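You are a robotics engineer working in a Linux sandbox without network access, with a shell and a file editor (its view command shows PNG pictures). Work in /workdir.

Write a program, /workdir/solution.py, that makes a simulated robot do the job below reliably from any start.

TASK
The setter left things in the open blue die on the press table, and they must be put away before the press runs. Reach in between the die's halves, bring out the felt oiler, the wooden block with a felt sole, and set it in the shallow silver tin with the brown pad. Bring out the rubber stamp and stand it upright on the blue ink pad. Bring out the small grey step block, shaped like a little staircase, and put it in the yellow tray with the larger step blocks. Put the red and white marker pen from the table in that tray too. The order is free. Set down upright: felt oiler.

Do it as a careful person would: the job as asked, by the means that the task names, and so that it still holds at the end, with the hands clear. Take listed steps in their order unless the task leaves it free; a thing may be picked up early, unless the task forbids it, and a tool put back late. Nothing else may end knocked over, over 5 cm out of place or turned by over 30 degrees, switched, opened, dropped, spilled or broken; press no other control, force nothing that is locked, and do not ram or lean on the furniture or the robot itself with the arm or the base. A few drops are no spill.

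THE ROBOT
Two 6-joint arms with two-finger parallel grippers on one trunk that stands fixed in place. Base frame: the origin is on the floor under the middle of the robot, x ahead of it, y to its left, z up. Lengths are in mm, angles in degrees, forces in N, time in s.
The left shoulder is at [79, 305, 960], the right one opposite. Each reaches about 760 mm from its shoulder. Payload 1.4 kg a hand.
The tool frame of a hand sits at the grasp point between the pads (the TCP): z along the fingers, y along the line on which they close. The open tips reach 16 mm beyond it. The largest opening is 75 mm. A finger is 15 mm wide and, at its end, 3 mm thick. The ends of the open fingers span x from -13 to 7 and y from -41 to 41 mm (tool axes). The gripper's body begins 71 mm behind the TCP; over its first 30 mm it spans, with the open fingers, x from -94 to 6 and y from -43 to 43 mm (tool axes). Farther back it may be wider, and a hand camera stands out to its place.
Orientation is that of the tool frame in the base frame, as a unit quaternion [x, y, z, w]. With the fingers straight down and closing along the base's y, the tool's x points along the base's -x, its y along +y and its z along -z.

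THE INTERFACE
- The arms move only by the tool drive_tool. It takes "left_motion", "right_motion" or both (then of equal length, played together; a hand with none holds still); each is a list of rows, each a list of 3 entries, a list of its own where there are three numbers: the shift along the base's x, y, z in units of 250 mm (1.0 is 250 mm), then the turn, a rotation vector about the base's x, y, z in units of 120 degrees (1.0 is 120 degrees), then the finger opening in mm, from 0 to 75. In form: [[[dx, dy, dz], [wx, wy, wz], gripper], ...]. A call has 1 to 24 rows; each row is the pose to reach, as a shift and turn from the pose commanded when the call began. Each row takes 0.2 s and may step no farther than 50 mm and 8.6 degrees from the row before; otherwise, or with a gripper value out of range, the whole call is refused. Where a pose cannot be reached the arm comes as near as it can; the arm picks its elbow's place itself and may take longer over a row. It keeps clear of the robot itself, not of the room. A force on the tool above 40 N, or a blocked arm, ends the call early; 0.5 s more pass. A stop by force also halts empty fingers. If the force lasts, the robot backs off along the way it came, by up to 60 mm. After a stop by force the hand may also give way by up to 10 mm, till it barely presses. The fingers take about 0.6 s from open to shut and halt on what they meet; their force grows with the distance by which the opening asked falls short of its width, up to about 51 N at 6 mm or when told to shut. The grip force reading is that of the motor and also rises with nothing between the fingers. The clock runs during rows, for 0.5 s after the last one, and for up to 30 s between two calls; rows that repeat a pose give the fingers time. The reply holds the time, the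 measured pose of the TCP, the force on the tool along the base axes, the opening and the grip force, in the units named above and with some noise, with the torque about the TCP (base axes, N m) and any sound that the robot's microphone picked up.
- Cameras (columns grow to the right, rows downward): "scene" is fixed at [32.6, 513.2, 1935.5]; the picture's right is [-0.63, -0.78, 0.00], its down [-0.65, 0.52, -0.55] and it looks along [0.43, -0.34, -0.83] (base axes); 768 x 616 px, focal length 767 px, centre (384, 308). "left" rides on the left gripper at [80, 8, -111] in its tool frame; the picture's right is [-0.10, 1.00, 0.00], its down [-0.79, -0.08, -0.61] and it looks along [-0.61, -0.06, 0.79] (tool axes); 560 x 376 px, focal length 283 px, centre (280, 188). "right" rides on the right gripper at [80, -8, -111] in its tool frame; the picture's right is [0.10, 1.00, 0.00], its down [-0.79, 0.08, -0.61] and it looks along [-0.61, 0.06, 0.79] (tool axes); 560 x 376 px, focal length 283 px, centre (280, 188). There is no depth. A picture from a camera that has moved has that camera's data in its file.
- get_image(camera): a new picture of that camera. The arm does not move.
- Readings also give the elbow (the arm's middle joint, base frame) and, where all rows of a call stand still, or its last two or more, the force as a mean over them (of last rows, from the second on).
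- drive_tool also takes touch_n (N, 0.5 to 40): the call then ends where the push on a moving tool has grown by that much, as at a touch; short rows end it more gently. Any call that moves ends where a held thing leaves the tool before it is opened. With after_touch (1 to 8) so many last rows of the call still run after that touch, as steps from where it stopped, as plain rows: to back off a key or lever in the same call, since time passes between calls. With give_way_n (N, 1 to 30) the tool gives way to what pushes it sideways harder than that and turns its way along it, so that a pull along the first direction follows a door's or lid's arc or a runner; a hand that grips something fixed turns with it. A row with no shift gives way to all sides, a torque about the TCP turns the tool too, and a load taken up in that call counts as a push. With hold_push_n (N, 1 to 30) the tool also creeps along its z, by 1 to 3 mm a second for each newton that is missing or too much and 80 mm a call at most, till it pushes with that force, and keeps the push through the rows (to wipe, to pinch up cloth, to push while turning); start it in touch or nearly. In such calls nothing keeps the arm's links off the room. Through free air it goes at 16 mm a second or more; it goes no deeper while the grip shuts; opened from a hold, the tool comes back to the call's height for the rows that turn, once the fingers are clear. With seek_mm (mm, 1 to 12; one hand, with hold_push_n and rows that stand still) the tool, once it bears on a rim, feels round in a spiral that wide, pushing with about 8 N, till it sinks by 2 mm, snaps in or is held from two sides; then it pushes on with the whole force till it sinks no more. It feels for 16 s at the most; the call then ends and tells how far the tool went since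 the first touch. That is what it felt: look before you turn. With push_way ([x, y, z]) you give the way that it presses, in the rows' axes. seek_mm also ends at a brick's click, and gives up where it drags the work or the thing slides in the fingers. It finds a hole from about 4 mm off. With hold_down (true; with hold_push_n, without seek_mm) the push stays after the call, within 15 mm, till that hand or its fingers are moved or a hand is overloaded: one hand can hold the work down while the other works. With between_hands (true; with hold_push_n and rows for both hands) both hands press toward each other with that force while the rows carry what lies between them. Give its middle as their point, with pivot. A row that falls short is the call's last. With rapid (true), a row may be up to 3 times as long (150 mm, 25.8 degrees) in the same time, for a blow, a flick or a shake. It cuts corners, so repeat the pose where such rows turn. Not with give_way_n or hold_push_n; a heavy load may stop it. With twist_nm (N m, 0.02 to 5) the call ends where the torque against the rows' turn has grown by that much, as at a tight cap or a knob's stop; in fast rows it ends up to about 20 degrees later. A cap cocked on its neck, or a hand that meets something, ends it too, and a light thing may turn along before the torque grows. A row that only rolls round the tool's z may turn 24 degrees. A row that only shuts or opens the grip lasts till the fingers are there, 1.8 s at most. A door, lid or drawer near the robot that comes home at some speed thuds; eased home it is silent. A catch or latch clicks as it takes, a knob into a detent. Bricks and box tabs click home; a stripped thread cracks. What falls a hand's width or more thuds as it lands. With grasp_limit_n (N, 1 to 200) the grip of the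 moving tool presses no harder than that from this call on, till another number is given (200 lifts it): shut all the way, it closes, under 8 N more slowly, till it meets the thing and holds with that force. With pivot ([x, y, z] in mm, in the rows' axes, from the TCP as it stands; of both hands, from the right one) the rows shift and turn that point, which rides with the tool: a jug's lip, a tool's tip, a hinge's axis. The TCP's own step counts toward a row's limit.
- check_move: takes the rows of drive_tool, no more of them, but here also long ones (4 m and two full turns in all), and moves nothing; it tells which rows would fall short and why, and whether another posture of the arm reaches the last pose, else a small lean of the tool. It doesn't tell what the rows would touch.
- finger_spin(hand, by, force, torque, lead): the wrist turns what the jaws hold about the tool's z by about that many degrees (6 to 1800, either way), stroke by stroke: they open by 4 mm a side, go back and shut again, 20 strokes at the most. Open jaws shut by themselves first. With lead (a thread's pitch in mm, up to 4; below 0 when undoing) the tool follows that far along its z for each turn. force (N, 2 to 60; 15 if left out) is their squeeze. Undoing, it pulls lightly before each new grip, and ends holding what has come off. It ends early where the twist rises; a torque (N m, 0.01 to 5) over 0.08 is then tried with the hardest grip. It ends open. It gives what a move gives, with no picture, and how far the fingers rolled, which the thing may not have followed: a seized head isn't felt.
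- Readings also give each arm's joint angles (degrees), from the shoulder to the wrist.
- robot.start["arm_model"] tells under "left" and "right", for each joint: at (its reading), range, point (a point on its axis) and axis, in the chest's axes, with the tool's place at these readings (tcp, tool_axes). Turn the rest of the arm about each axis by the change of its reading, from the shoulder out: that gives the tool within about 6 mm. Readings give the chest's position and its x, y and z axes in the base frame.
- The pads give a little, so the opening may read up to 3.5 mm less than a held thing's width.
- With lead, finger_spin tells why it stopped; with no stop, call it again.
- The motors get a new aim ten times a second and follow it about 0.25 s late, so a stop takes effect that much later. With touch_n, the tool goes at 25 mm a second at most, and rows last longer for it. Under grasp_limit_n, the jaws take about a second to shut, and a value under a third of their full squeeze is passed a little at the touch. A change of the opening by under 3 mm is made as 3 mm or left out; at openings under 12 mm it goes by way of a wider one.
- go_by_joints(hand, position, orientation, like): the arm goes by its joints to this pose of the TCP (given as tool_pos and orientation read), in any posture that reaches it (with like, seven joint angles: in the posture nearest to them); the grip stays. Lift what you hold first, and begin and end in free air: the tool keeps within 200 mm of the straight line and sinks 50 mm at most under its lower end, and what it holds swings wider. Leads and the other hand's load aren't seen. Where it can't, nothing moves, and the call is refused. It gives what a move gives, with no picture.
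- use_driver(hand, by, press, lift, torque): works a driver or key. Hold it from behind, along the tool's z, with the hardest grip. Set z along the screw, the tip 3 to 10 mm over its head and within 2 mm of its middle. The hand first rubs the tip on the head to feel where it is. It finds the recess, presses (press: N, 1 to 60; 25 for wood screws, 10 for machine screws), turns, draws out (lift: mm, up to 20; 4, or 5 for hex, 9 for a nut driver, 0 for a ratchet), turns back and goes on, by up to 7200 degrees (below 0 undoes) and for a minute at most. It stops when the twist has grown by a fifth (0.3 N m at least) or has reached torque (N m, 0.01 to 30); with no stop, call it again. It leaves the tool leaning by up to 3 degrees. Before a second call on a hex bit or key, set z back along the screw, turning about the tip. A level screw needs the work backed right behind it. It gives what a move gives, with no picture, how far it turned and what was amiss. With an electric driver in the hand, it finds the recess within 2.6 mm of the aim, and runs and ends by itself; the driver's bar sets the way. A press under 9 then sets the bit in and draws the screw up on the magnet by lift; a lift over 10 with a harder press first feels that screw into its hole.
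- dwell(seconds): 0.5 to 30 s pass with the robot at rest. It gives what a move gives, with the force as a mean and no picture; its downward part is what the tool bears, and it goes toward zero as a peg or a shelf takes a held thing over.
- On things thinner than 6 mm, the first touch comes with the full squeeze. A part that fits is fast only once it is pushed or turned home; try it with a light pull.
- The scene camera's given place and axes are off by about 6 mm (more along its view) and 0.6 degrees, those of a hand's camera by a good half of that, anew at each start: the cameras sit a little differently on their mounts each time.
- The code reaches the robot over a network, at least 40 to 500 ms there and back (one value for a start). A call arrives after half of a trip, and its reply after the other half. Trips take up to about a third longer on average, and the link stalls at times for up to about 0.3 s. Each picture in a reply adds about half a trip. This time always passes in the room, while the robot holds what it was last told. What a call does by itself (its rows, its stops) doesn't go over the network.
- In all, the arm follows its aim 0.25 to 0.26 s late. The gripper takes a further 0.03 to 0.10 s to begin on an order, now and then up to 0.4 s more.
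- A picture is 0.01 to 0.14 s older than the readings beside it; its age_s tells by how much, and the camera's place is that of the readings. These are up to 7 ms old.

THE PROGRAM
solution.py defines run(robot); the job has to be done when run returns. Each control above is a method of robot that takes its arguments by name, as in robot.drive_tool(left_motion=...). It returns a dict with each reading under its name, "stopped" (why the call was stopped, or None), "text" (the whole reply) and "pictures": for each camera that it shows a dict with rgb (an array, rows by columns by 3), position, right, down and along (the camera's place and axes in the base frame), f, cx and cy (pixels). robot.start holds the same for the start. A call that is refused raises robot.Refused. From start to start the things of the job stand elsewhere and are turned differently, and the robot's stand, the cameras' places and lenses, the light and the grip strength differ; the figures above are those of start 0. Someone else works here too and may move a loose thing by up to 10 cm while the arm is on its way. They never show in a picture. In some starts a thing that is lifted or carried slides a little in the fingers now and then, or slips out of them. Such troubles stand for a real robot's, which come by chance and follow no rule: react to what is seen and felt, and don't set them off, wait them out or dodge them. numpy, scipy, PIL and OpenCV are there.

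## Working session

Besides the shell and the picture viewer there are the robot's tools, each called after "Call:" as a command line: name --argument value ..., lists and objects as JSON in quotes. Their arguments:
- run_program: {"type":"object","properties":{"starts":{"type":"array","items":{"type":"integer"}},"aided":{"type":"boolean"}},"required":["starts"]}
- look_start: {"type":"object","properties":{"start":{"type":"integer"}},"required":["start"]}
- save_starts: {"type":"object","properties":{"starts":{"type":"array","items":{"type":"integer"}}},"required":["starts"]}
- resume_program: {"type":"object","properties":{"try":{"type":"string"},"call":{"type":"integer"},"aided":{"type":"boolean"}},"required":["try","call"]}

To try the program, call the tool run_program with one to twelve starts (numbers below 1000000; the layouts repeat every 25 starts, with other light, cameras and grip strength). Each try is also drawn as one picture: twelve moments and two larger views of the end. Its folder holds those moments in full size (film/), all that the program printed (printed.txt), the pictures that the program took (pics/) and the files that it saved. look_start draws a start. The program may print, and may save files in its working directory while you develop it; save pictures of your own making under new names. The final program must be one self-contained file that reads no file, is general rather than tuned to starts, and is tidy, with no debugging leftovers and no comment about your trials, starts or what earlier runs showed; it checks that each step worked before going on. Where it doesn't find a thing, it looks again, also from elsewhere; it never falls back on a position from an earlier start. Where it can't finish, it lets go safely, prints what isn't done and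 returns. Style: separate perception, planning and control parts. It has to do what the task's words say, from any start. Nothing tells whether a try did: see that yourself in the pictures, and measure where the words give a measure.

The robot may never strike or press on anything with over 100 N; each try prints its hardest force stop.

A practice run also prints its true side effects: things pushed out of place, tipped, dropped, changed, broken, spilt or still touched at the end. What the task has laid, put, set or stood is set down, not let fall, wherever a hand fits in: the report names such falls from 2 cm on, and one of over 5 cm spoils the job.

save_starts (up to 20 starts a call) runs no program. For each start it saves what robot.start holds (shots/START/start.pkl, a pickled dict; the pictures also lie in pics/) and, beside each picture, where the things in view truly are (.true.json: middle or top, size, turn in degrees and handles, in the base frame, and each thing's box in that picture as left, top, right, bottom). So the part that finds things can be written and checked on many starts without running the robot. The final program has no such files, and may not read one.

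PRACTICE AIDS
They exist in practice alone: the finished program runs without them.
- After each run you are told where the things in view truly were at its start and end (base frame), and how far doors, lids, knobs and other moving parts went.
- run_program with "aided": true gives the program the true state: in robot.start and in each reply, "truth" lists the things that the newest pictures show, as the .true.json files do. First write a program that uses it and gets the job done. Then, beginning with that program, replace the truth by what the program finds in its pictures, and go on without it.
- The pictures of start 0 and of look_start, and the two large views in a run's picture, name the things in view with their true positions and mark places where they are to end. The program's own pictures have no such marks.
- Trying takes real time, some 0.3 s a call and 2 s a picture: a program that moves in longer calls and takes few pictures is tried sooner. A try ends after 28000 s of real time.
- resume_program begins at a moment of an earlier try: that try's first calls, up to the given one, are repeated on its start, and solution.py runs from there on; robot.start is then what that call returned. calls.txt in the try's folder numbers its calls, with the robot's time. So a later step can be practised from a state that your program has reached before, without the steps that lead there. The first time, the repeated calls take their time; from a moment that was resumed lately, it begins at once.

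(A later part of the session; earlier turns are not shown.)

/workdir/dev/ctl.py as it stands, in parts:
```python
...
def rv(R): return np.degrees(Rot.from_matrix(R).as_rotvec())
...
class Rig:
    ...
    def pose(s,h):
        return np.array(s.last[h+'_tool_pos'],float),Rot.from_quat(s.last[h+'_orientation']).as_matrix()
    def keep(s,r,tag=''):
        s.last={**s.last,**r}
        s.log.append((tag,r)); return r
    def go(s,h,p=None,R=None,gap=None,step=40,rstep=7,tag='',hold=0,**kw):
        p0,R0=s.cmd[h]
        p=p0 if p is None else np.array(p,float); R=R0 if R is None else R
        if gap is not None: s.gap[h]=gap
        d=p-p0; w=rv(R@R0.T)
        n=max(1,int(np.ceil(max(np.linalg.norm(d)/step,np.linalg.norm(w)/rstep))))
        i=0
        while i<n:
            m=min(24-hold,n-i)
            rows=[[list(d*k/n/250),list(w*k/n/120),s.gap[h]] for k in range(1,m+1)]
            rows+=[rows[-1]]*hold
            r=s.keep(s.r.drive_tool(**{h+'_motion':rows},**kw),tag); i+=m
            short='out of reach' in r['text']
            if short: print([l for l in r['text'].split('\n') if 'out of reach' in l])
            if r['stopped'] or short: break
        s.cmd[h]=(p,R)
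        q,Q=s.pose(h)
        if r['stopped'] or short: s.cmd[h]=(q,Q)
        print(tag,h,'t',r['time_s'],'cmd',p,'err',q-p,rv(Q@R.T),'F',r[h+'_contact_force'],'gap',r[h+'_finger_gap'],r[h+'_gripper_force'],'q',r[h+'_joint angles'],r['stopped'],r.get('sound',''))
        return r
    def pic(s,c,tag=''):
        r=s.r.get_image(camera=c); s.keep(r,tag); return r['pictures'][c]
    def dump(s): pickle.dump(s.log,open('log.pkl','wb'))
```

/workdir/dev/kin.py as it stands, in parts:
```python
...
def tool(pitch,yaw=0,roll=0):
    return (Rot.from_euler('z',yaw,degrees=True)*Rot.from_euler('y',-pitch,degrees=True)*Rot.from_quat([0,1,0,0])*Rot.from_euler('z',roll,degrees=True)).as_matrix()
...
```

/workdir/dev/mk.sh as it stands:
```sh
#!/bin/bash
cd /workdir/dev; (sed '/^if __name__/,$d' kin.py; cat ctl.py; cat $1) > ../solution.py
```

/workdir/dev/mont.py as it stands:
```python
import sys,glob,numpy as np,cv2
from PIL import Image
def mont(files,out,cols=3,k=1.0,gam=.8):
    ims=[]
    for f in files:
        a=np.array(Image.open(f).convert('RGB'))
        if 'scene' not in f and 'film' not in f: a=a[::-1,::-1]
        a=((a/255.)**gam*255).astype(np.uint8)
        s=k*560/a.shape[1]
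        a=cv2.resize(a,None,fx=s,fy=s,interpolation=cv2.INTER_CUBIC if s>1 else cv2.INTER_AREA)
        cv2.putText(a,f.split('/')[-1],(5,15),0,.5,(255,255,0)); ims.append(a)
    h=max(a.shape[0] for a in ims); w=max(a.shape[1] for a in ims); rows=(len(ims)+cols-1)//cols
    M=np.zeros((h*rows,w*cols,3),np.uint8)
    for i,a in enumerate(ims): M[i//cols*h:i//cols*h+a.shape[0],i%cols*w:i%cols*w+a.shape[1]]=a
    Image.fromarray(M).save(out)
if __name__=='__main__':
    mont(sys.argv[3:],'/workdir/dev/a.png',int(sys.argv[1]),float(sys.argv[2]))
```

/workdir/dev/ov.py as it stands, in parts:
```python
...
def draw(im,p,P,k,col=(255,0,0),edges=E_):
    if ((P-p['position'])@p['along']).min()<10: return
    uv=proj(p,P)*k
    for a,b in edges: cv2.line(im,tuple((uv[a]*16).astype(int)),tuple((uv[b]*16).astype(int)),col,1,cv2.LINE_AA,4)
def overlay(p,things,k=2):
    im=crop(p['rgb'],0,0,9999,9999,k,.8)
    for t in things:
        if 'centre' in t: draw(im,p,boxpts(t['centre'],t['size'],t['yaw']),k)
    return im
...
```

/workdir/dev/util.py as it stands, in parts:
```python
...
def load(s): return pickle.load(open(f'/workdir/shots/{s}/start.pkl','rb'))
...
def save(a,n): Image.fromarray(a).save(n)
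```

Call:
run_program --starts '[0]' --aided true

```text
start 0: the program ran to its end; ended at 41 s after 48 calls; force stops 0; side effects: none; picture: runs/005_start0/film.png
truly, at the start (base frame, mm): felt oiler middle [737.0, 380.0, 1133.0], turned -90.0 degrees; oil tin top [440.0, 450.0, 904.0], turned -90.0 degrees; rubber stamp middle [740.0, 280.0, 1149.0], turned -90.0 degrees; small step block middle [740.0, 170.0, 1127.0], turned -90.0 degrees; parts tray middle [450.0, 50.0, 937.0], turned -90.0 degrees; marker pen middle [578.0, 415.0, 909.0], turned -79.0 degrees; ink pad middle [421.0, 287.0, 908.0], turned -69.0 degrees; oil pad tin middle [440.0, 450.0, 908.0], turned -90.0 degrees; large step block middle [400.0, 87.0, 924.0], turned -95.0 degrees; large step block middle [400.0, 12.0, 924.0], turned -91.0 degrees; large step block middle [480.0, 87.0, 924.0], turned -81.0 degrees; large step block middle [480.0, 12.0, 924.0], turned -83.0 degrees; spanner middle [670.0, -530.0, 904.0], turned -82.0 degrees; clamp nut middle [662.0, 622.0, 946.0], turned -90.0 degrees
truly, at the end (base frame, mm): felt oiler middle [469.0, 452.0, 935.0], turned -90.0 degrees; oil tin top [451.0, 454.0, 904.0], turned -91.0 degrees; rubber stamp middle [740.0, 280.0, 1149.0], turned -90.0 degrees; ink pad top [387.0, 274.0, 914.0], turned -69.0 degrees; small step block middle [740.0, 170.0, 1127.0], turned -90.0 degrees; parts tray middle [450.0, 50.0, 937.0], turned -90.0 degrees; marker pen middle [578.0, 415.0, 909.0], turned -79.0 degrees; oil pad tin middle [451.0, 454.0, 908.0], turned -91.0 degrees; large step block middle [400.0, 87.0, 924.0], turned -95.0 degrees; large step block middle [400.0, 12.0, 924.0], turned -91.0 degrees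; large step block middle [480.0, 87.0, 924.0], turned -81.0 degrees; large step block middle [480.0, 12.0, 924.0], turned -83.0 degrees; ink pad middle [421.0, 287.0, 908.0], turned -69.0 degrees; clamp nut middle [662.0, 622.0, 946.0], turned -90.0 degrees; front die strap middle [662.0, 640.0, 928.0], turned -90.0 degrees; front heel block middle [662.0, 705.0, 909.0], turned -90.0 degrees
truly, parts that move: die lifter pad slides from 0 (shut) to 52 (open) mm: -0 at the start, -0 to -0 on the way, -0 at the end
.1, -2.9] gap 75.0 0.1 q [-10.6, 40.0, 0.0, 19.0, 58.0, 80.8, -4.5] None 
c left t 21.1 cmd [ 620.  380. 1170.] err [  3.9  -0.5 -11. ] [-0.4  2.3  0.8] F [8.6, 1.1, 3.9] gap 75.0 0.1 q [-10.8, 16.0, 0.0, 80.6, 3.9, 80.0, -1.5] None 
d left t 22.3 cmd [ 680.  380. 1170.] err [-2.1  0.  -1.1] [0.1 0.  0.1] F [-9.2, -1.3, -5.0] gap 75.0 0.0 q [-9.8, 28.6, 0.0, 62.7, 6.8, 80.4, -1.4] None 
e left t 23.5 cmd [ 725.  380. 1175.] err [-3.5 -0.3  9.7] [ 0.3 -1.2  0.1] F [-12.7, -0.7, -7.0] gap 75.0 0.0 q [-9.0, 45.5, 0.0, 31.8, 19.5, 81.2, -1.4] None 
e left t 25.0 cmd [ 725.  380. 1146.] err [-4.4  0.2 47.9] [ 0.4 -1.7  0.1] F [-9.6, -1.8, -5.4] gap 75.0 0.0 q [-9.0, 47.4, 0.0, 26.5, 22.5, 81.1, -1.4] stopped in row 1 (left hand): the force on the tool changed by as much as was asked; the commanded pose now lies on the row's line, as far along as the tool got 
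shut left t 27.4 cmd [ 720.6  380.2 1193.9] err [ 2.5 -0.8 -7.8] [-0.2  1.4  0.3] F [-0.5, -0.6, 2.0] gap 58.9 24.9 q [-8.9, 49.7, 0.0, 22.7, 25.3, 81.5, -1.3] None 
lift left t 28.3 cmd [ 715.  380. 1190.] err [  7.7  -0.3 -28.1] [-0.6  3.8  0.2] F [12.6, 2.2, 5.7] gap 58.9 24.2 q [-8.9, 46.2, 0.0, 33.1, 20.9, 81.5, -1.3] None 
out left t 30.1 cmd [ 560.  400. 1190.] err [  5.9  -1.3 -17.4] [-1.1  3.   0.6] F [4.6, 1.1, 2.5] gap 58.9 24.5 q [-15.6, 4.2, 0.0, 92.2, 3.3, 75.2, -1.8] None 
over left t 32.0 cmd [ 430.  450. 1060.] err [  3.7   0.  -20.8] [-1.6  3.3  0.6] F [5.3, 2.6, 1.3] gap 58.9 25.1 q [-34.5, -14.1, 0.0, 139.0, -23.4, 56.6, -5.3] None 
r right t 34.2 cmd [ 400.   50. 1050.] err [-2.2 -9.6 -1. ] [-1.   0.4 -1.4] F [-7.6, -8.0, -6.4] gap 75.0 0.1 q [41.1, 33.7, 0.0, 47.4, 70.8, 70.0, -32.5] None 
over left t 35.4 cmd [430. 450. 970.] err [10.6  3.   8.6] [ 1.6 -1.9  0.2] F [-2.1, -1.1, 7.7] gap 58.9 25.0 q [-34.5, -0.9, 0.0, 150.7, -54.4, 56.1, -5.1] None 
down left t 37.5 cmd [430. 450. 925.] err [14.1  3.4 55.7] [ 2.7 -5.3 -0.3] F [0.1, 0.8, -3.2] gap 58.9 25.2 q [-34.6, 2.4, 0.0, 151.8, -62.8, 55.3, -3.9] stopped in row 3 (left hand): the force on the tool changed by as much as was asked; the commanded pose now lies on the row's line, as far along as the tool got 
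open left t 39.4 cmd [444.1 453.4 980.7] err [-0.1  0.1 -0.9] [-0.2  0.2  0.2] F [2.5, 1.6, -1.2] gap 75.0 0.0 q [-34.5, 2.4, 0.0, 151.8, -62.6, 55.6, -3.9] None 
up left t 40.5 cmd [ 434.1  453.4 1050.7] err [-1.3 -0.9 -7.6] [-0.6  1.4  0.4] F [1.2, -0.1, -2.0] gap 75.0 0.1 q [-35.7, -13.0, 0.0, 145.1, -39.1, 54.7, -4.2] None
```

```bash
cd /workdir/dev; R=../runs/005_start0; head -38 $R/printed.txt; ls $R/pics/*.png | xargs -n1 basename | tr '\n' ' '; python3 mont.py 4 0.9 $(ls $R/pics/*.png | grep -v 000_)
```

```text
up left t 1.4 cmd [ 290.  379. 1020.] err [-0.9  1.6 -3.5] [0.2 0.5 0. ] F [0.8, -0.1, -1.0] gap 75.0 0.1 q [-16.2, 3.6, 0.0, 92.7, 84.2, 90.3, -16.2] None 
up right t 2.9 cmd [ 290. -297. 1020.] err [ 0.3 -0.1 -4.8] [0.3 0.6 0.3] F [-1.3, -0.5, -2.8] gap 75.0 0.0 q [0.4, 1.4, 0.0, 95.3, 83.9, 89.6, 0.1] None 
r right t 6.1 cmd [ 400. -100. 1130.] err [-3.  -4.6 -0.7] [-0.2  0.3 -0.7] F [-7.4, -1.8, -6.4] gap 75.0 0.0 q [19.7, 12.7, 0.0, 61.3, 76.3, 54.9, -44.9] None 
a left t 9.1 cmd [ 560.  560. 1100.] err [-3.2 -3.7  1.4] [0.3 0.3 0.4] F [-5.9, -4.4, -1.9] gap 75.0 0.0 q [-36.8, 18.2, 0.0, 90.2, -5.6, 54.2, -7.8] None 
a left t 10.3 cmd [ 560.  560. 1030.] err [0.1 0.2 4.7] [ 0.6 -0.2  0.4] F [-3.0, -2.6, 0.4] gap 75.0 0.1 q [-36.9, 22.1, 0.0, 100.7, -20.6, 54.1, -7.9] None 
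touch left t 13.6 cmd [560. 560. 950.] err [ 1.3  0.9 42.9] [ 1.3 -1.9  0.5] F [0.9, 0.2, 1.0] gap 75.0 0.1 q [-37.0, 26.3, 0.0, 106.9, -33.1, 54.1, -7.2] stopped in row 7 (left hand): the force on the tool changed by as much as was asked; the commanded pose now lies on the row's line, as far along as the tool got 
time_s: 13.6
left_tool_pos: [561.3, 560.9, 992.9]
left_orientation: [0.004, 0.755, 0.011, 0.655]
left_contact_force: [0.9, 0.2, 1.0]
left_torque: [-0.1, 0.27, -0.04]
left_finger_gap: 75.0
left_gripper_force: 0.1
left_joint angles: [-37.0, 26.3, 0.0, 106.9, -33.1, 54.1, -7.2]
left_elbow: [169.1, 382.1, 1197.0]
right_tool_pos: [397.2, -105.0, 1130.0]
right_orientation: [-0.557, 0.738, 0.23, 0.304]
right_contact_force: [0.3, -0.1, -0.1]
right_torque: [-0.01, -0.02, -0.03]
right_finger_gap: 75.0
right_gripper_force: 0.1
right_joint angles: [19.6, 12.7, 0.0, 61.2, 76.2, 54.9, -44.9]
right_elbow: [132.9, -273.9, 1218.1]
left joints allow a turn about the tool's z of: [110.0, -120.0]
chest position: [0.1, -0.1, 960.1]
chest axes: [[1.0, 0.0, 0.0], [0.0, 1.0, 0.0], [0.0, 0.0, 1.0]]
stopped in row 7 (left hand): the force on the tool changed by as much as was asked; the commanded pose now lies on the row's line, as far along as the tool got
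a left t 15.2 cmd [ 560.  560. 1100.] err [  0.2  -0.3 -11.1] [-0.6  1.2  0.1] F [-1.8, -1.0, -2.6] gap 75.0 0.0 q [-37.0, 19.8, 0.0, 89.9, -5.8, 53.9, -7.7] None 
r right t 16.6 cmd [ 400.  -50. 1200.] err [-3.4 -5.9 -5.7] [-0.3  1.6 -0.3] F [-0.7, -1.0, -4.0] gap 75.0 0.0 q [30.9, 7.1, 0.0, 59.7, 61.1, 74.4, -10.7] None 
["left hand out of reach, approached as far as the arm can: row 6 (row 6: the arm can't take that pose from this posture; short by 37.0 mm and 5.0 degrees)"]
b left t 18.4 cmd [ 520.  380. 1230.] err [  6.5  29.3 -22.4] [ 0.  -4.6 -0.6] F [-4.6, -0.4, -2.9] gap 75.0 0.1 q [-17.2, 32.7, 0.0, 17.9, 76.1, 75.6, -10.7] None 
b left t 19.8 cmd [ 620.  380. 1200.] err [-3.7  0.3 -8.4] [-0.2  1.7  0.3] F [-4.1, 0.1, -2.9] gap 75.0 0.1 q [-10.6, 40.0, 0.0, 19.0, 58.0, 80.8, -4.5] None 
c left t 21.1 cmd [ 620.  380. 1170.] err [  3.9  -0.5 -11. ] [-0.4  2.3  0.8] F [8.6, 1.1, 3.9] gap 75.0 0.1 q [-10.8, 16.0, 0.0, 80.6, 3.9, 80.0, -1.5] None 
d left t 22.3 cmd [ 680.  380. 1170.] err [-2.1  0.  -1.1] [0.1 0.  0.1] F [-9.2, -1.3, -5.0] gap 75.0 0.0 q [-9.8, 28.6, 0.0, 62.7, 6.8, 80.4, -1.4] None 
e left t 23.5 cmd [ 725.  380. 1175.] err [-3.5 -0.3  9.7] [ 0.3 -1.2  0.1] F [-12.7, -0.7, -7.0] gap 75.0 0.0 q [-9.0, 45.5, 0.0, 31.8, 19.5, 81.2, -1.4] None 
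e left t 25.0 cmd [ 725.  380. 1146.] err [-4.4  0.2 47.9] [ 0.4 -1.7  0.1] F [-9.6, -1.8, -5.4] gap 75.0 0.0 q [-9.0, 47.4, 0.0, 26.5, 22.5, 81.1, -1.4] stopped in row 1 (left hand): the force on the tool changed by as much as was asked; the commanded pose now lies on the row's line, as far along as the tool got 
shut left t 27.4 cmd [ 720.6  380.2 1193.9] err [ 2.5 -0.8 -7.8] [-0.2  1.4  0.3] F [-0.5, -0.6, 2.0] gap 58.9 24.9 q [-8.9, 49.7, 0.0, 22.7, 25.3, 81.5, -1.3] None 
lift left t 28.3 cmd [ 715.  380. 1190.] err [  7.7  -0.3 -28.1] [-0.6  3.8  0.2] F [12.6, 2.2, 5.7] gap 58.9 24.2 q [-8.9, 46.2, 0.0, 33.1, 20.9, 81.5, -1.3] None 
000_left.png 000_right.png 000_scene.png 006_scene.png 009_scene.png 010_right.png 014_left.png 017_left.png 019_left.png 021_left.png 023_left.png 024_right.png 027_left.png 028_right.png 030_left.png 032_left.png 033_right.png 036_left.png 037_scene.png 039_left.png 040_scene.png 043_left.png 044_right.png 047_left.png 048_right.png 050_left.png 052_left.png 053_scene.png 
```

View /workdir/dev/a.png

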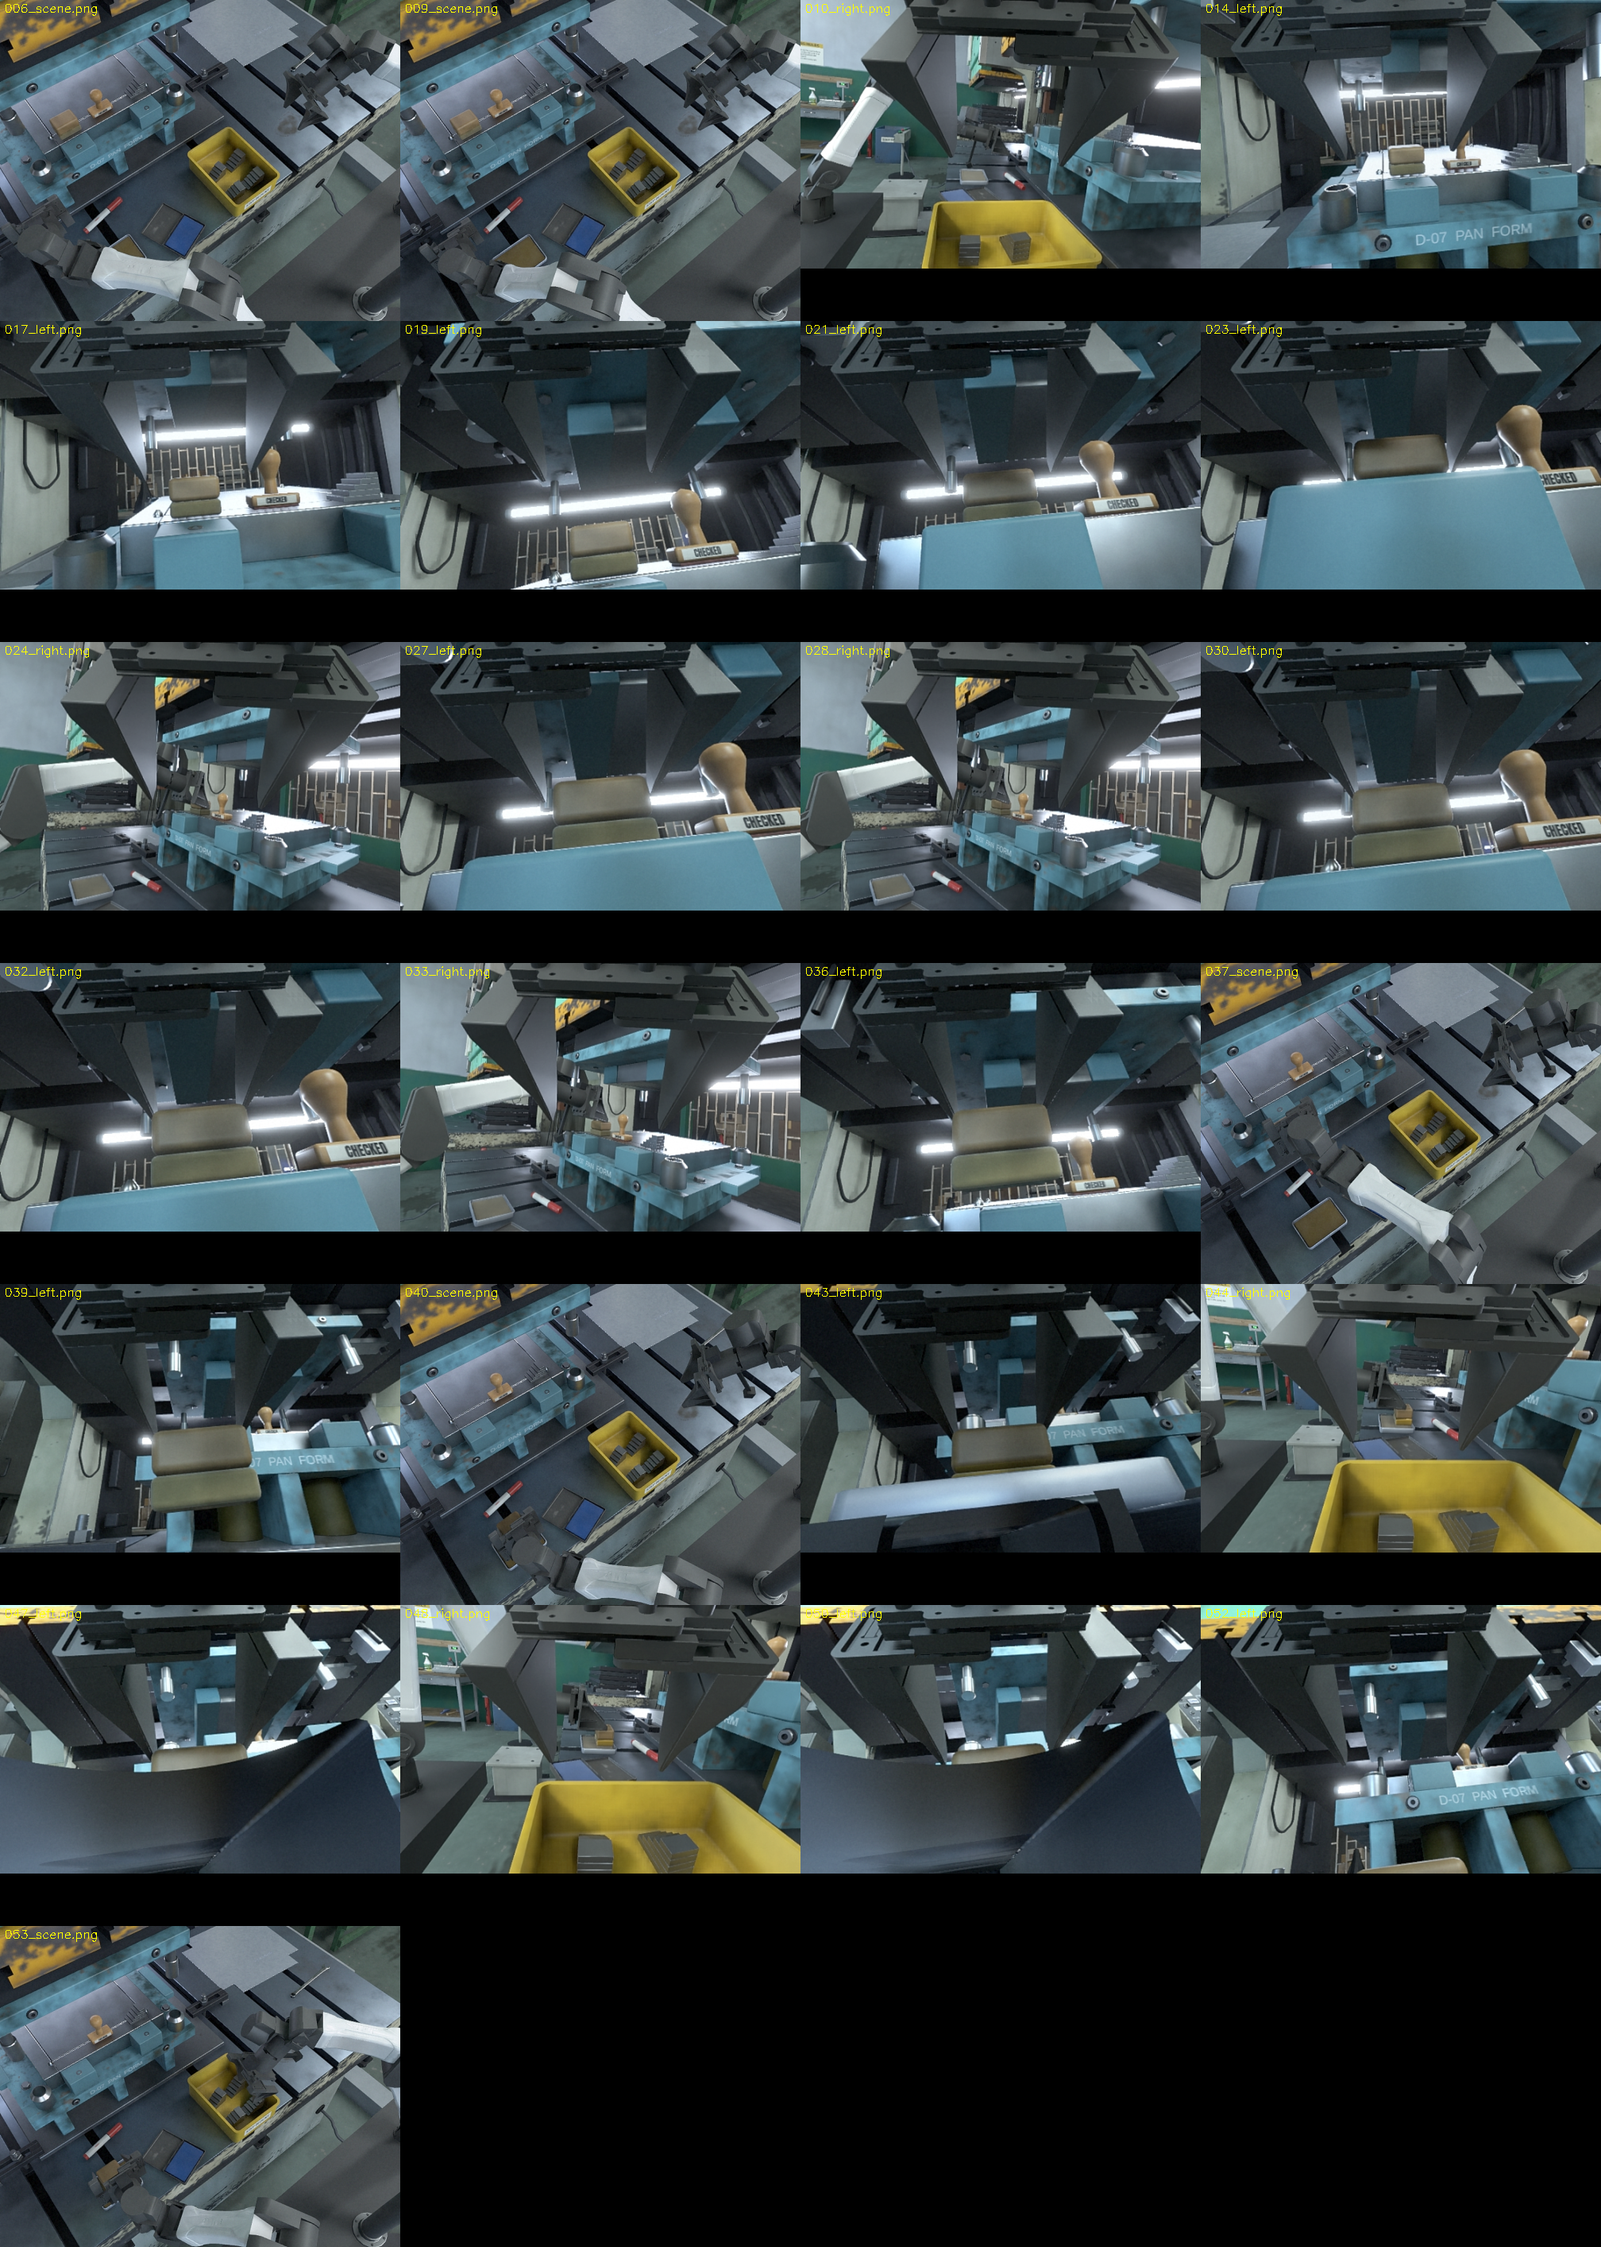

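```bash
cd /workdir/dev; cat > t.py <<'E'
from ov import *
from scipy.spatial.transform import Rotation as Rot
L=pickle.load(open('../runs/005_start0/log.pkl','rb'))
ims=[];last=None
for tag,r in L:
    if 'left_tool_pos' in r: last=r
    for c,p in r.get('pictures',{}).items():
        if c=='left':
            im=overlay(p,[t for t in r['truth'] if t['name'] in('felt oiler','rubber stamp','small step block')],1.1)
            P=np.array(last['left_tool_pos']);R=Rot.from_quat(last['left_orientation']).as_matrix()
            g=last['left_finger_gap']/2
            for s in(-1,1): draw(im,p,np.array([[7,s*g,16],[-13,s*g,16],[0,s*g,0],[0,s*g,-30]])@R.T+P,1.1,(0,255,0),[(0,1),(2,3)])
            im=im[::-1,::-1].copy(); cv2.putText(im,str(P)+str(last['left_joint angles'][1:5]),(5,15),0,.45,(255,255,0)); ims.append(im)
            print(P,[(t['centre'],t['tilt']) for t in r['truth'] if t['name']=='felt oiler'])
save(np.vstack([np.hstack(ims[i:i+3]) for i in(0,3,6,9)]),'a.png')
E
python3 t.py
```

```text
[ 526.5  409.3 1207.6] [([737.0, 380.0, 1133.0], 0)]
[ 616.3  380.3 1191.6] [([737.0, 380.0, 1133.0], 0)]
[ 623.9  379.5 1159. ] [([737.0, 380.0, 1133.0], 0)]
[ 677.9  380.  1168.9] [([737.0, 380.0, 1133.0], 0)]
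[ 721.5  379.7 1184.7] [([737.0, 380.0, 1133.0], 0)]
[ 720.6  380.2 1193.9] [([737.0, 380.0, 1133.0], 0)]
[ 723.1  379.4 1186.1] [([735.0, 380.0, 1133.0], 0)]
[ 722.7  379.7 1161.9] [([737.0, 380.0, 1133.0], 0)]
[ 565.9  398.7 1172.6] [([587.0, 397.0, 1141.0], 1)]
[ 433.7  450.  1039.2] [([453.0, 446.0, 994.0], 3)]
[440.6 453.  978.6] [([464.0, 452.0, 936.0], 1)]
[444.1 453.4 980.7] [([469.0, 452.0, 936.0], 2)]
[444.  453.5 979.8] [([469.0, 452.0, 935.0], 0)]
[ 432.8  452.5 1043.1] [([469.0, 452.0, 935.0], 0)]
```

View /workdir/dev/a.png

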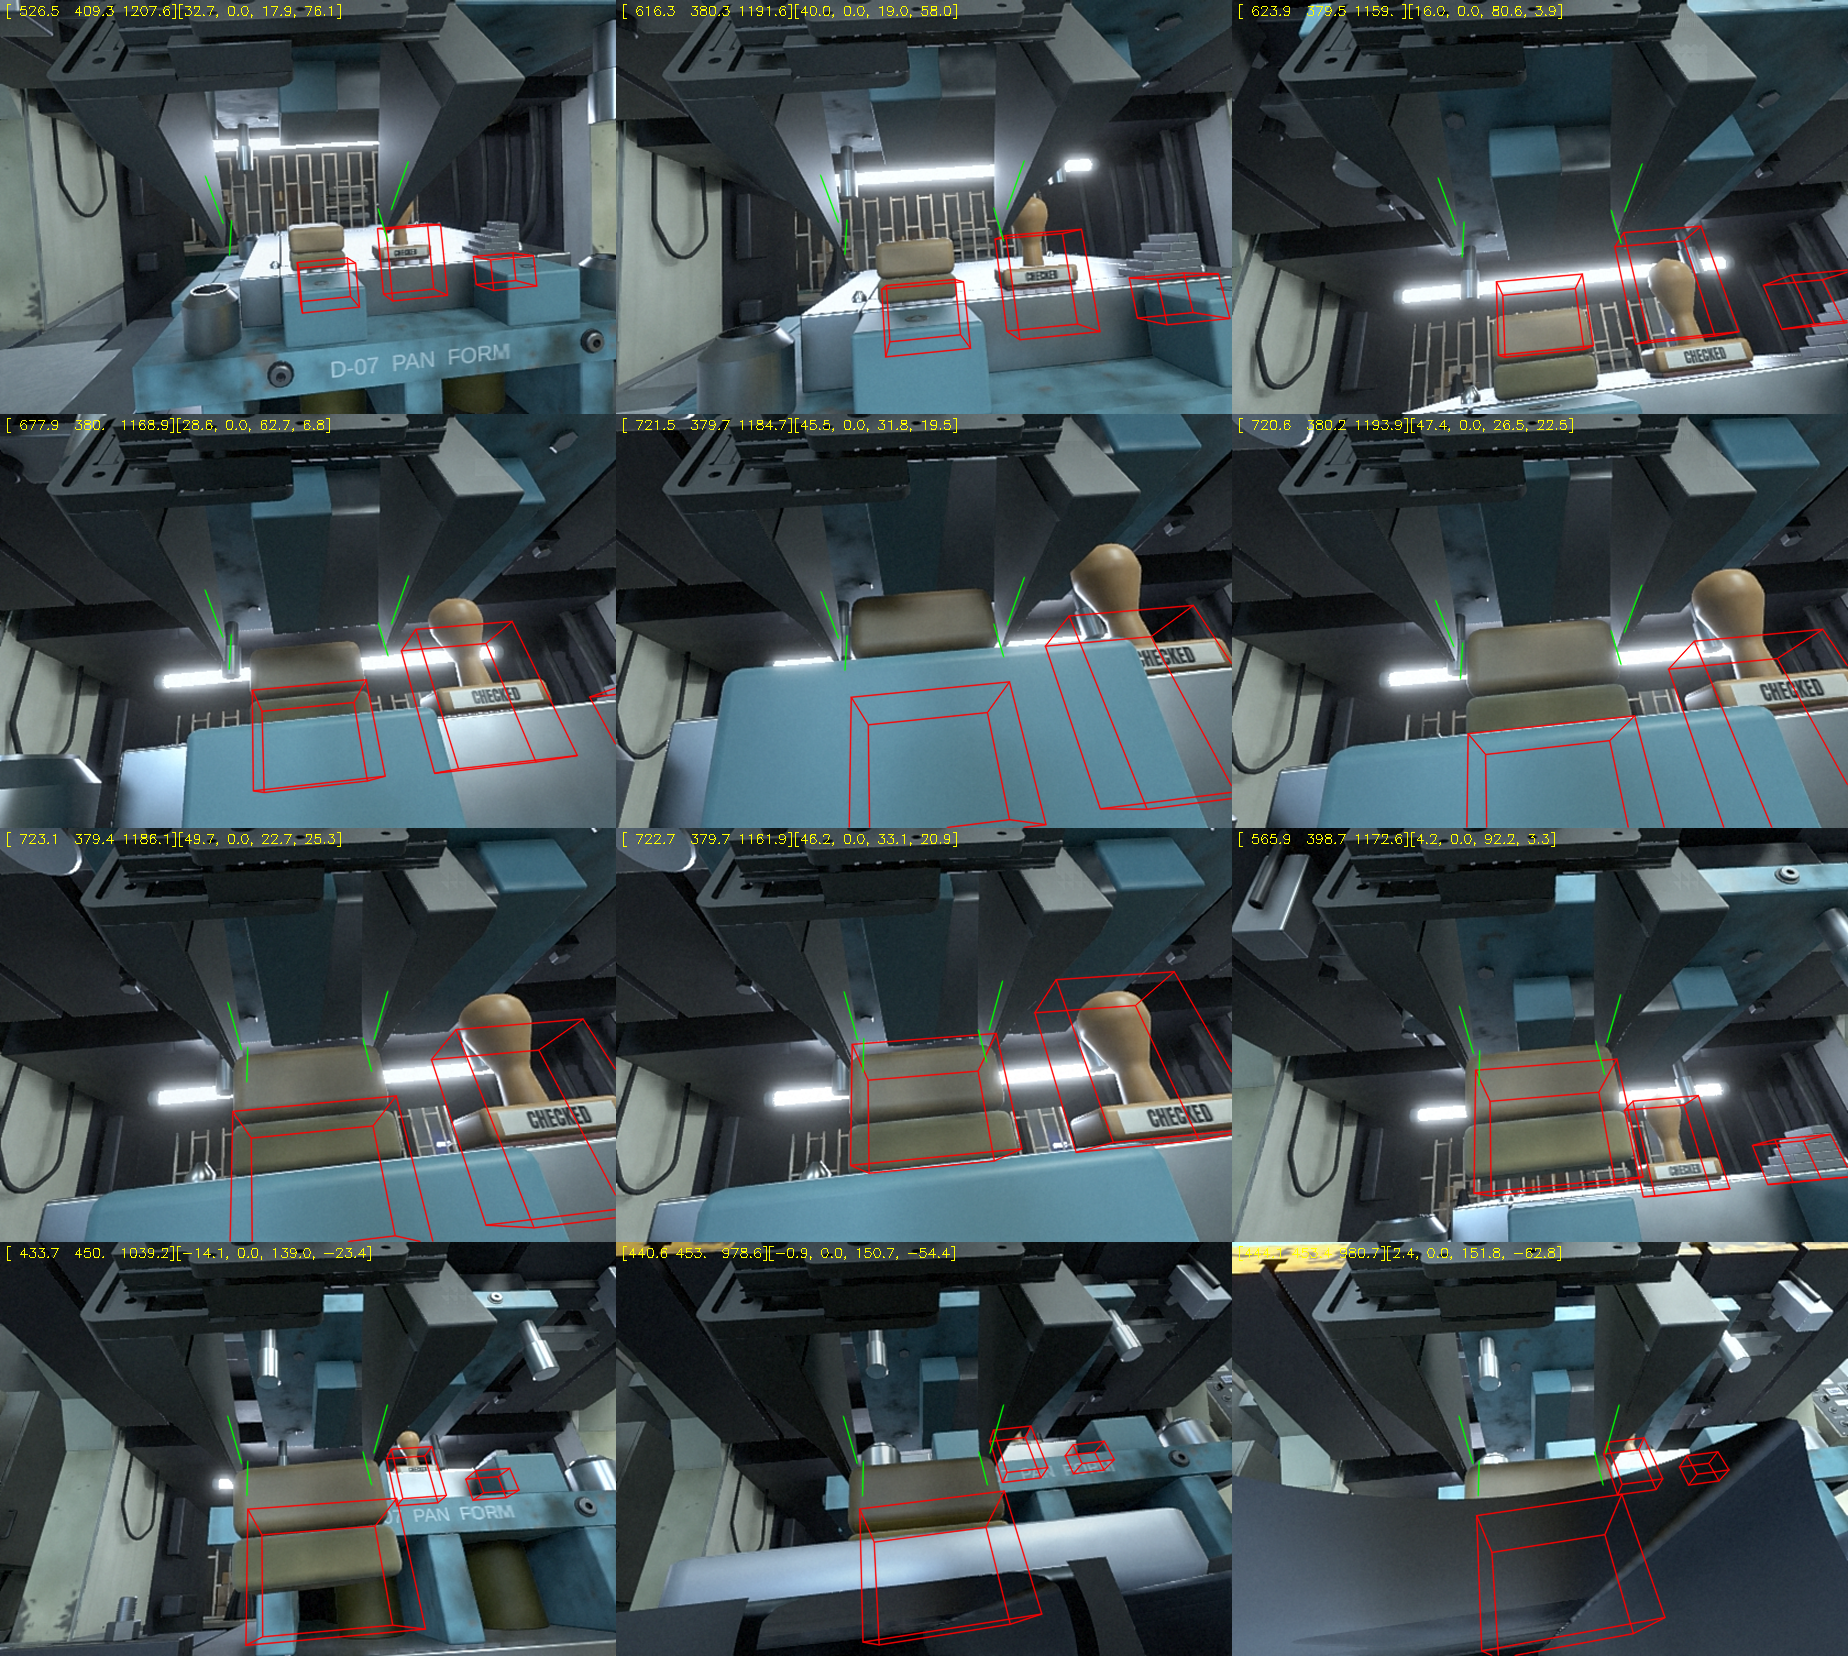

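```bash
cd /workdir/dev; cat > t.py <<'E'
from ov import *
L=pickle.load(open('../runs/005_start0/log.pkl','rb'))
for tag,r in L[24:]:
    print(tag,r.get('time_s'),r.get('left_tool_pos'),[(t['centre'],t['tilt'],t['yaw']) for t in r.get('truth',[]) if t['name']=='felt oiler'],list(r.get('pictures',{})))
print(L[-3][1].keys())
E
python3 t.py; cat ../runs/005_start0/calls.txt | sed -n 20,34p
```

```text
e None None [([737.0, 380.0, 1133.0], 0, -90.0)] ['right']
shut 27.4 [723.1, 379.4, 1186.1] [([735.0, 380.0, 1133.0], 0, -90.0)] []
e None None [([735.0, 380.0, 1133.0], 0, -90.0)] ['left']
lift 28.3 [722.7, 379.7, 1161.9] [([737.0, 380.0, 1133.0], 0, -90.0)] []
e None None [([737.0, 380.0, 1133.0], 0, -90.0)] ['left']
e None None [([738.0, 380.0, 1133.0], 0, -90.0)] ['right']
out 30.1 [565.9, 398.7, 1172.6] [([587.0, 398.0, 1144.0], 1, -90.0)] []
e None None [([587.0, 397.0, 1141.0], 1, -90.0)] ['left']
e None None [([586.0, 397.0, 1136.0], 1, -90.0)] ['scene']
over 32.0 [433.7, 450.0, 1039.2] [([453.0, 445.0, 994.0], 3, -90.0)] []
e None None [([453.0, 446.0, 994.0], 3, -90.0)] ['left']
e None None [([453.0, 446.0, 994.0], 3, -90.0)] ['scene']
r 34.2 [433.7, 450.0, 1038.9] [([453.0, 446.0, 994.0], 3, -90.0)] []
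over 35.4 [440.6, 453.0, 978.6] [([464.0, 452.0, 936.0], 1, -90.0)] []
e None None [([464.0, 452.0, 936.0], 1, -90.0)] ['left']
e None None [([464.0, 452.0, 936.0], 1, -90.0)] ['right']
down 37.5 [444.1, 453.4, 980.7] [([469.0, 452.0, 936.0], 2, -91.0)] []
e None None [([469.0, 452.0, 936.0], 2, -91.0)] ['left']
e None None [([469.0, 452.0, 936.0], 2, -91.0)] ['right']
open 39.4 [444.0, 453.5, 979.8] [([469.0, 452.0, 935.0], 0, -90.0)] []
e None None [([469.0, 452.0, 935.0], 0, -90.0)] ['left']
up 40.5 [432.8, 452.5, 1043.1] [([469.0, 452.0, 935.0], 0, -90.0)] []
e None None [([469.0, 452.0, 935.0], 0, -90.0)] ['left']
e None None [([469.0, 452.0, 935.0], 0, -90.0)] ['scene']
dict_keys(['stopped', 'text', 'time_s', 'left_tool_pos', 'left_orientation', 'left_contact_force', 'left_torque', 'left_finger_gap', 'left_gripper_force', 'left_joint angles', 'left_elbow', 'right_tool_pos', 'right_orientation', 'right_contact_force', 'right_torque', 'right_finger_gap', 'right_gripper_force', 'right_joint angles', 'right_elbow', "left joints allow a turn about the tool's z of", 'chest position', 'chest axes', 'truth', 'pictures'])
20 23.5 s drive_tool
21 23.6 s get_image
22 23.7 s get_image
23 25.0 s drive_tool
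24 25.1 s get_image
25 25.3 s get_image
26 27.4 s drive_tool
27 27.5 s get_image
28 28.3 s drive_tool
29 28.4 s get_image
30 28.6 s get_image
31 30.1 s drive_tool
32 30.2 s get_image
33 30.3 s get_image
34 32.0 s drive_tool
```

```bash
cd /workdir/dev; python3 - <<'E'
s=open('ctl.py').read()
a=s.index("        n=max(1"); b=s.index("            r=s.keep")
s=s[:a]+"""        n=max(2,int(np.ceil(max(np.linalg.norm(d)/step,np.linalg.norm(w)/rstep)*1.57)))
        u=(1-np.cos(np.pi*np.arange(n+1)/n))/2 if smooth else np.arange(n+1)/n
        i=0
        while i<n:
            m=min(24-hold,n-i)
            rows=[[list(d*(u[i+k]-u[i])/250),list(w*(u[i+k]-u[i])/120),s.gap[h]] for k in range(1,m+1)]
            rows+=[rows[-1]]*hold
"""+s[b:]
s=s.replace("hold=0,**kw","hold=0,smooth=True,**kw")
s+='''
    def probe(s,h,n=4,name='felt oiler',dt=.5):
        for i in range(n):
            r=s.keep(s.r.dwell(seconds=dt),'probe'); p,R=s.pose(h)
            T=[t for t in r['truth'] if t['name']==name]
            if T: print('    ',r['time_s'],'read-cmd',p-s.cmd[h][0],rv(R@s.cmd[h][1].T),'obj-read',np.array(T[0]['centre'])-p,T[0]['tilt'],T[0]['yaw'],'F',r[h+'_contact_force'])
'''
open('ctl.py','w').write(s)
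E
cat > e3.py <<'E'
def run(robot):
    g=Rig(robot)
    g.go('left',[290,379,1020],tool(0),tag='up')
    g.go('left',[520,380,1170],tool(55),tag='b'); g.probe('left'); g.pic('left','b')
    g.go('left',[620,380,1170],tool(82),tag='c'); g.pic('left','c'); g.probe('left'); g.pic('left','c')
    g.go('left',[680,380,1170],tool(82),tag='d',step=15); g.pic('left','d'); g.probe('left'); g.pic('left','d')
    g.go('left',[725,380,1160],tool(82),tag='e',step=10); g.pic('left','e'); g.probe('left'); g.pic('left','e')
    g.go('left',gap=0,tag='shut',grasp_limit_n=25,hold=3); g.pic('left','e'); g.probe('left',2)
    for p in ([720,380,1200],[720,380,1210],[720,380,1200],[720,380,1190],[700,380,1190],[710,380,1190],[720,380,1190],[720,370,1190],[720,380,1190],[720,385,1190],[650,380,1190],[650,380,1170],[650,380,1190],[600,380,1190],[650,380,1190]):
        g.go('left',p,tag='m',step=10); g.probe('left',3)
    g.pic('scene')
    for p in ([550,380,1190],[450,450,1060],[450,450,1070],[450,450,1050],[400,450,1050],[400,100,1100],[400,300,1100],[650,100,1190],[680,100,1190]):
        g.go('left',p,tag='m',step=30); g.probe('left',3)
    g.dump()
E
./mk.sh e3.py
```

```text
(no output)
```

Call:
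run_program --starts '[0]' --aided true

```text
start 0: the program ran to its end; ended at 157 s after 129 calls; force stops 0; side effects: oil pad is still touched; picture: runs/006_start0/film.png
truly, at the start (base frame, mm): felt oiler middle [737.0, 380.0, 1133.0], turned -90.0 degrees; oil tin top [440.0, 450.0, 904.0], turned -90.0 degrees; rubber stamp middle [740.0, 280.0, 1149.0], turned -90.0 degrees; small step block middle [740.0, 170.0, 1127.0], turned -90.0 degrees; parts tray middle [450.0, 50.0, 937.0], turned -90.0 degrees; marker pen middle [578.0, 415.0, 909.0], turned -79.0 degrees; ink pad middle [421.0, 287.0, 908.0], turned -69.0 degrees; oil pad tin middle [440.0, 450.0, 908.0], turned -90.0 degrees; large step block middle [400.0, 87.0, 924.0], turned -95.0 degrees; large step block middle [400.0, 12.0, 924.0], turned -91.0 degrees; large step block middle [480.0, 87.0, 924.0], turned -81.0 degrees; large step block middle [480.0, 12.0, 924.0], turned -83.0 degrees; spanner middle [670.0, -530.0, 904.0], turned -82.0 degrees; clamp nut middle [662.0, 622.0, 946.0], turned -90.0 degrees
truly, at the end (base frame, mm): felt oiler middle [693.0, 100.0, 1159.0], turned -91.0 degrees; oil tin top [440.0, 450.0, 904.0], turned -90.0 degrees; rubber stamp middle [740.0, 280.0, 1149.0], turned -90.0 degrees; ink pad top [387.0, 274.0, 914.0], turned -69.0 degrees; small step block middle [740.0, 170.0, 1127.0], turned -90.0 degrees; parts tray middle [450.0, 50.0, 937.0], turned -90.0 degrees; marker pen middle [578.0, 415.0, 909.0], turned -79.0 degrees; die lifter pad middle [880.0, 280.0, 1104.0], slid to -0.0 (shut 0.0, open 52.0); large step block middle [400.0, 12.0, 924.0], turned -91.0 degrees; large step block middle [480.0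, 87.0, 924.0], turned -81.0 degrees; large step block middle [480.0, 12.0, 924.0], turned -83.0 degrees; rear die strap middle [800.0, -140.0, 928.0], turned -90.0 degrees; rear heel block middle [800.0, -205.0, 909.0], turned -90.0 degrees; ink pad middle [421.0, 287.0, 908.0], turned -69.0 degrees; spanner middle [670.0, -530.0, 904.0], turned -82.0 degrees
truly, parts that move: die lifter pad slides from 0 (shut) to 52 (open) mm: -0 at the start, -0 to -0 on the way, -0 at the end
bj-read [ 18.   -2.9 -29.2] 2 -90.0 F [-0.2, -0.6, 0.9]
m left t 127.8 cmd [ 400.  450. 1050.] err [4.1 0.6 1.7] [-0.3 -0.4  0. ] F [3.7, 1.7, 0.1] gap 59.4 24.3 q [-39.0, -21.1, 0.0, 142.4, -21.4, 51.7, -6.0] None 
     128.9 read-cmd [4.1 0.7 1.7] [-0.3 -0.4  0.2] obj-read [ 17.9  -3.7 -29.7] 3 -90.0 F [2.9, 1.5, 0.4]
     130.0 read-cmd [4.1 0.7 1.6] [-0.3 -0.4  0.2] obj-read [ 17.9  -3.7 -29.6] 3 -90.0 F [3.0, 1.5, 1.4]
     131.1 read-cmd [4.  0.7 1.5] [-0.3 -0.4  0.2] obj-read [ 18.   -3.7 -29.5] 3 -90.0 F [3.2, 0.9, 0.5]
m left t 135.5 cmd [ 400.  100. 1100.] err [ 0.7 -0.1 -2.2] [ 0.5 -0.2 -0.4] F [-2.3, 5.3, -2.7] gap 59.4 25.0 q [47.7, -15.8, 0.0, 127.5, -10.0, 136.9, 7.8] None 
     136.6 read-cmd [ 0.7 -0.1 -2.1] [ 0.5 -0.2 -0.4] obj-read [ 18.3   4.1 -28.9] 4 -91.0 F [-1.4, 3.3, -2.3]
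     137.7 read-cmd [ 0.7 -0.2 -2.1] [ 0.5 -0.2 -0.4] obj-read [ 18.3   4.2 -28.9] 4 -91.0 F [-1.2, 3.0, -1.9]
     138.8 read-cmd [ 0.7 -0.2 -2. ] [ 0.5 -0.4 -0.4] obj-read [ 18.3   4.2 -29. ] 4 -91.0 F [-1.0, 2.7, -2.2]
m left t 141.7 cmd [ 400.  300. 1100.] err [ 3.1 -1.7  1.7] [-0.2 -0.5  0.1] F [1.4, -2.0, -0.8] gap 59.4 24.6 q [0.7, -37.6, 0.0, 139.3, -4.0, 90.9, 0.2] None 
     142.8 read-cmd [ 3.1 -1.7  1.7] [-0.3 -0.4  0. ] obj-read [ 15.9  -1.3 -30.7] 0 -90.0 F [1.8, -0.9, -0.1]
     143.9 read-cmd [ 3.  -1.7  1.6] [-0.2 -0.5  0.1] obj-read [ 16.   -1.3 -30.6] 0 -90.0 F [1.9, -1.1, 0.2]
     145.0 read-cmd [ 3.  -1.6  1.6] [-0.2 -0.5  0.1] obj-read [ 16.   -1.4 -30.6] 0 -90.0 F [1.6, -1.9, 0.1]
m left t 149.2 cmd [ 650.  100. 1190.] err [0.5 1.  2.4] [ 0.3 -0.7 -0.3] F [-6.2, 4.2, -4.3] gap 59.4 24.6 q [24.7, 33.4, 0.0, 49.9, 15.0, 114.2, 3.0] None 
     150.3 read-cmd [0.5 1.  2.5] [ 0.3 -0.7 -0.5] obj-read [ 16.5   3.  -33.5] 3 -91.0 F [-6.8, 3.9, -4.4]
     151.4 read-cmd [0.5 1.  2.5] [ 0.3 -0.7 -0.5] obj-read [ 16.5   3.  -32.5] 3 -91.0 F [-6.0, 2.9, -4.3]
     152.5 read-cmd [0.5 0.9 2.6] [ 0.3 -0.7 -0.5] obj-read [ 16.5   3.1 -32.6] 3 -91.0 F [-6.0, 3.2, -4.5]
m left t 153.6 cmd [ 680.  100. 1190.] err [-0.4 -1.3  9. ] [-0.2 -1.6 -0.2] F [-10.9, 5.0, -5.7] gap 59.4 24.1 q [23.7, 46.8, 0.0, 25.9, 24.6, 113.6, 2.9] None 
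     154.7 read-cmd [-0.2 -1.2  4.5] [ 0.2 -1.  -0. ] obj-read [ 13.2   1.2 -35.5] 3 -91.0 F [-7.4, 3.2, -4.8]
     155.8 read-cmd [-0.2 -1.1  4.6] [ 0.2 -1.  -0. ] obj-read [ 13.2   1.1 -35.6] 3 -91.0 F [-8.0, 3.1, -5.3]
     156.9 read-cmd [-0.2 -1.1  4.6] [ 0.1 -1.  -0.1] obj-read [ 13.2   1.1 -35.6] 3 -91.0 F [-7.8, 2.5, -5.6]
```

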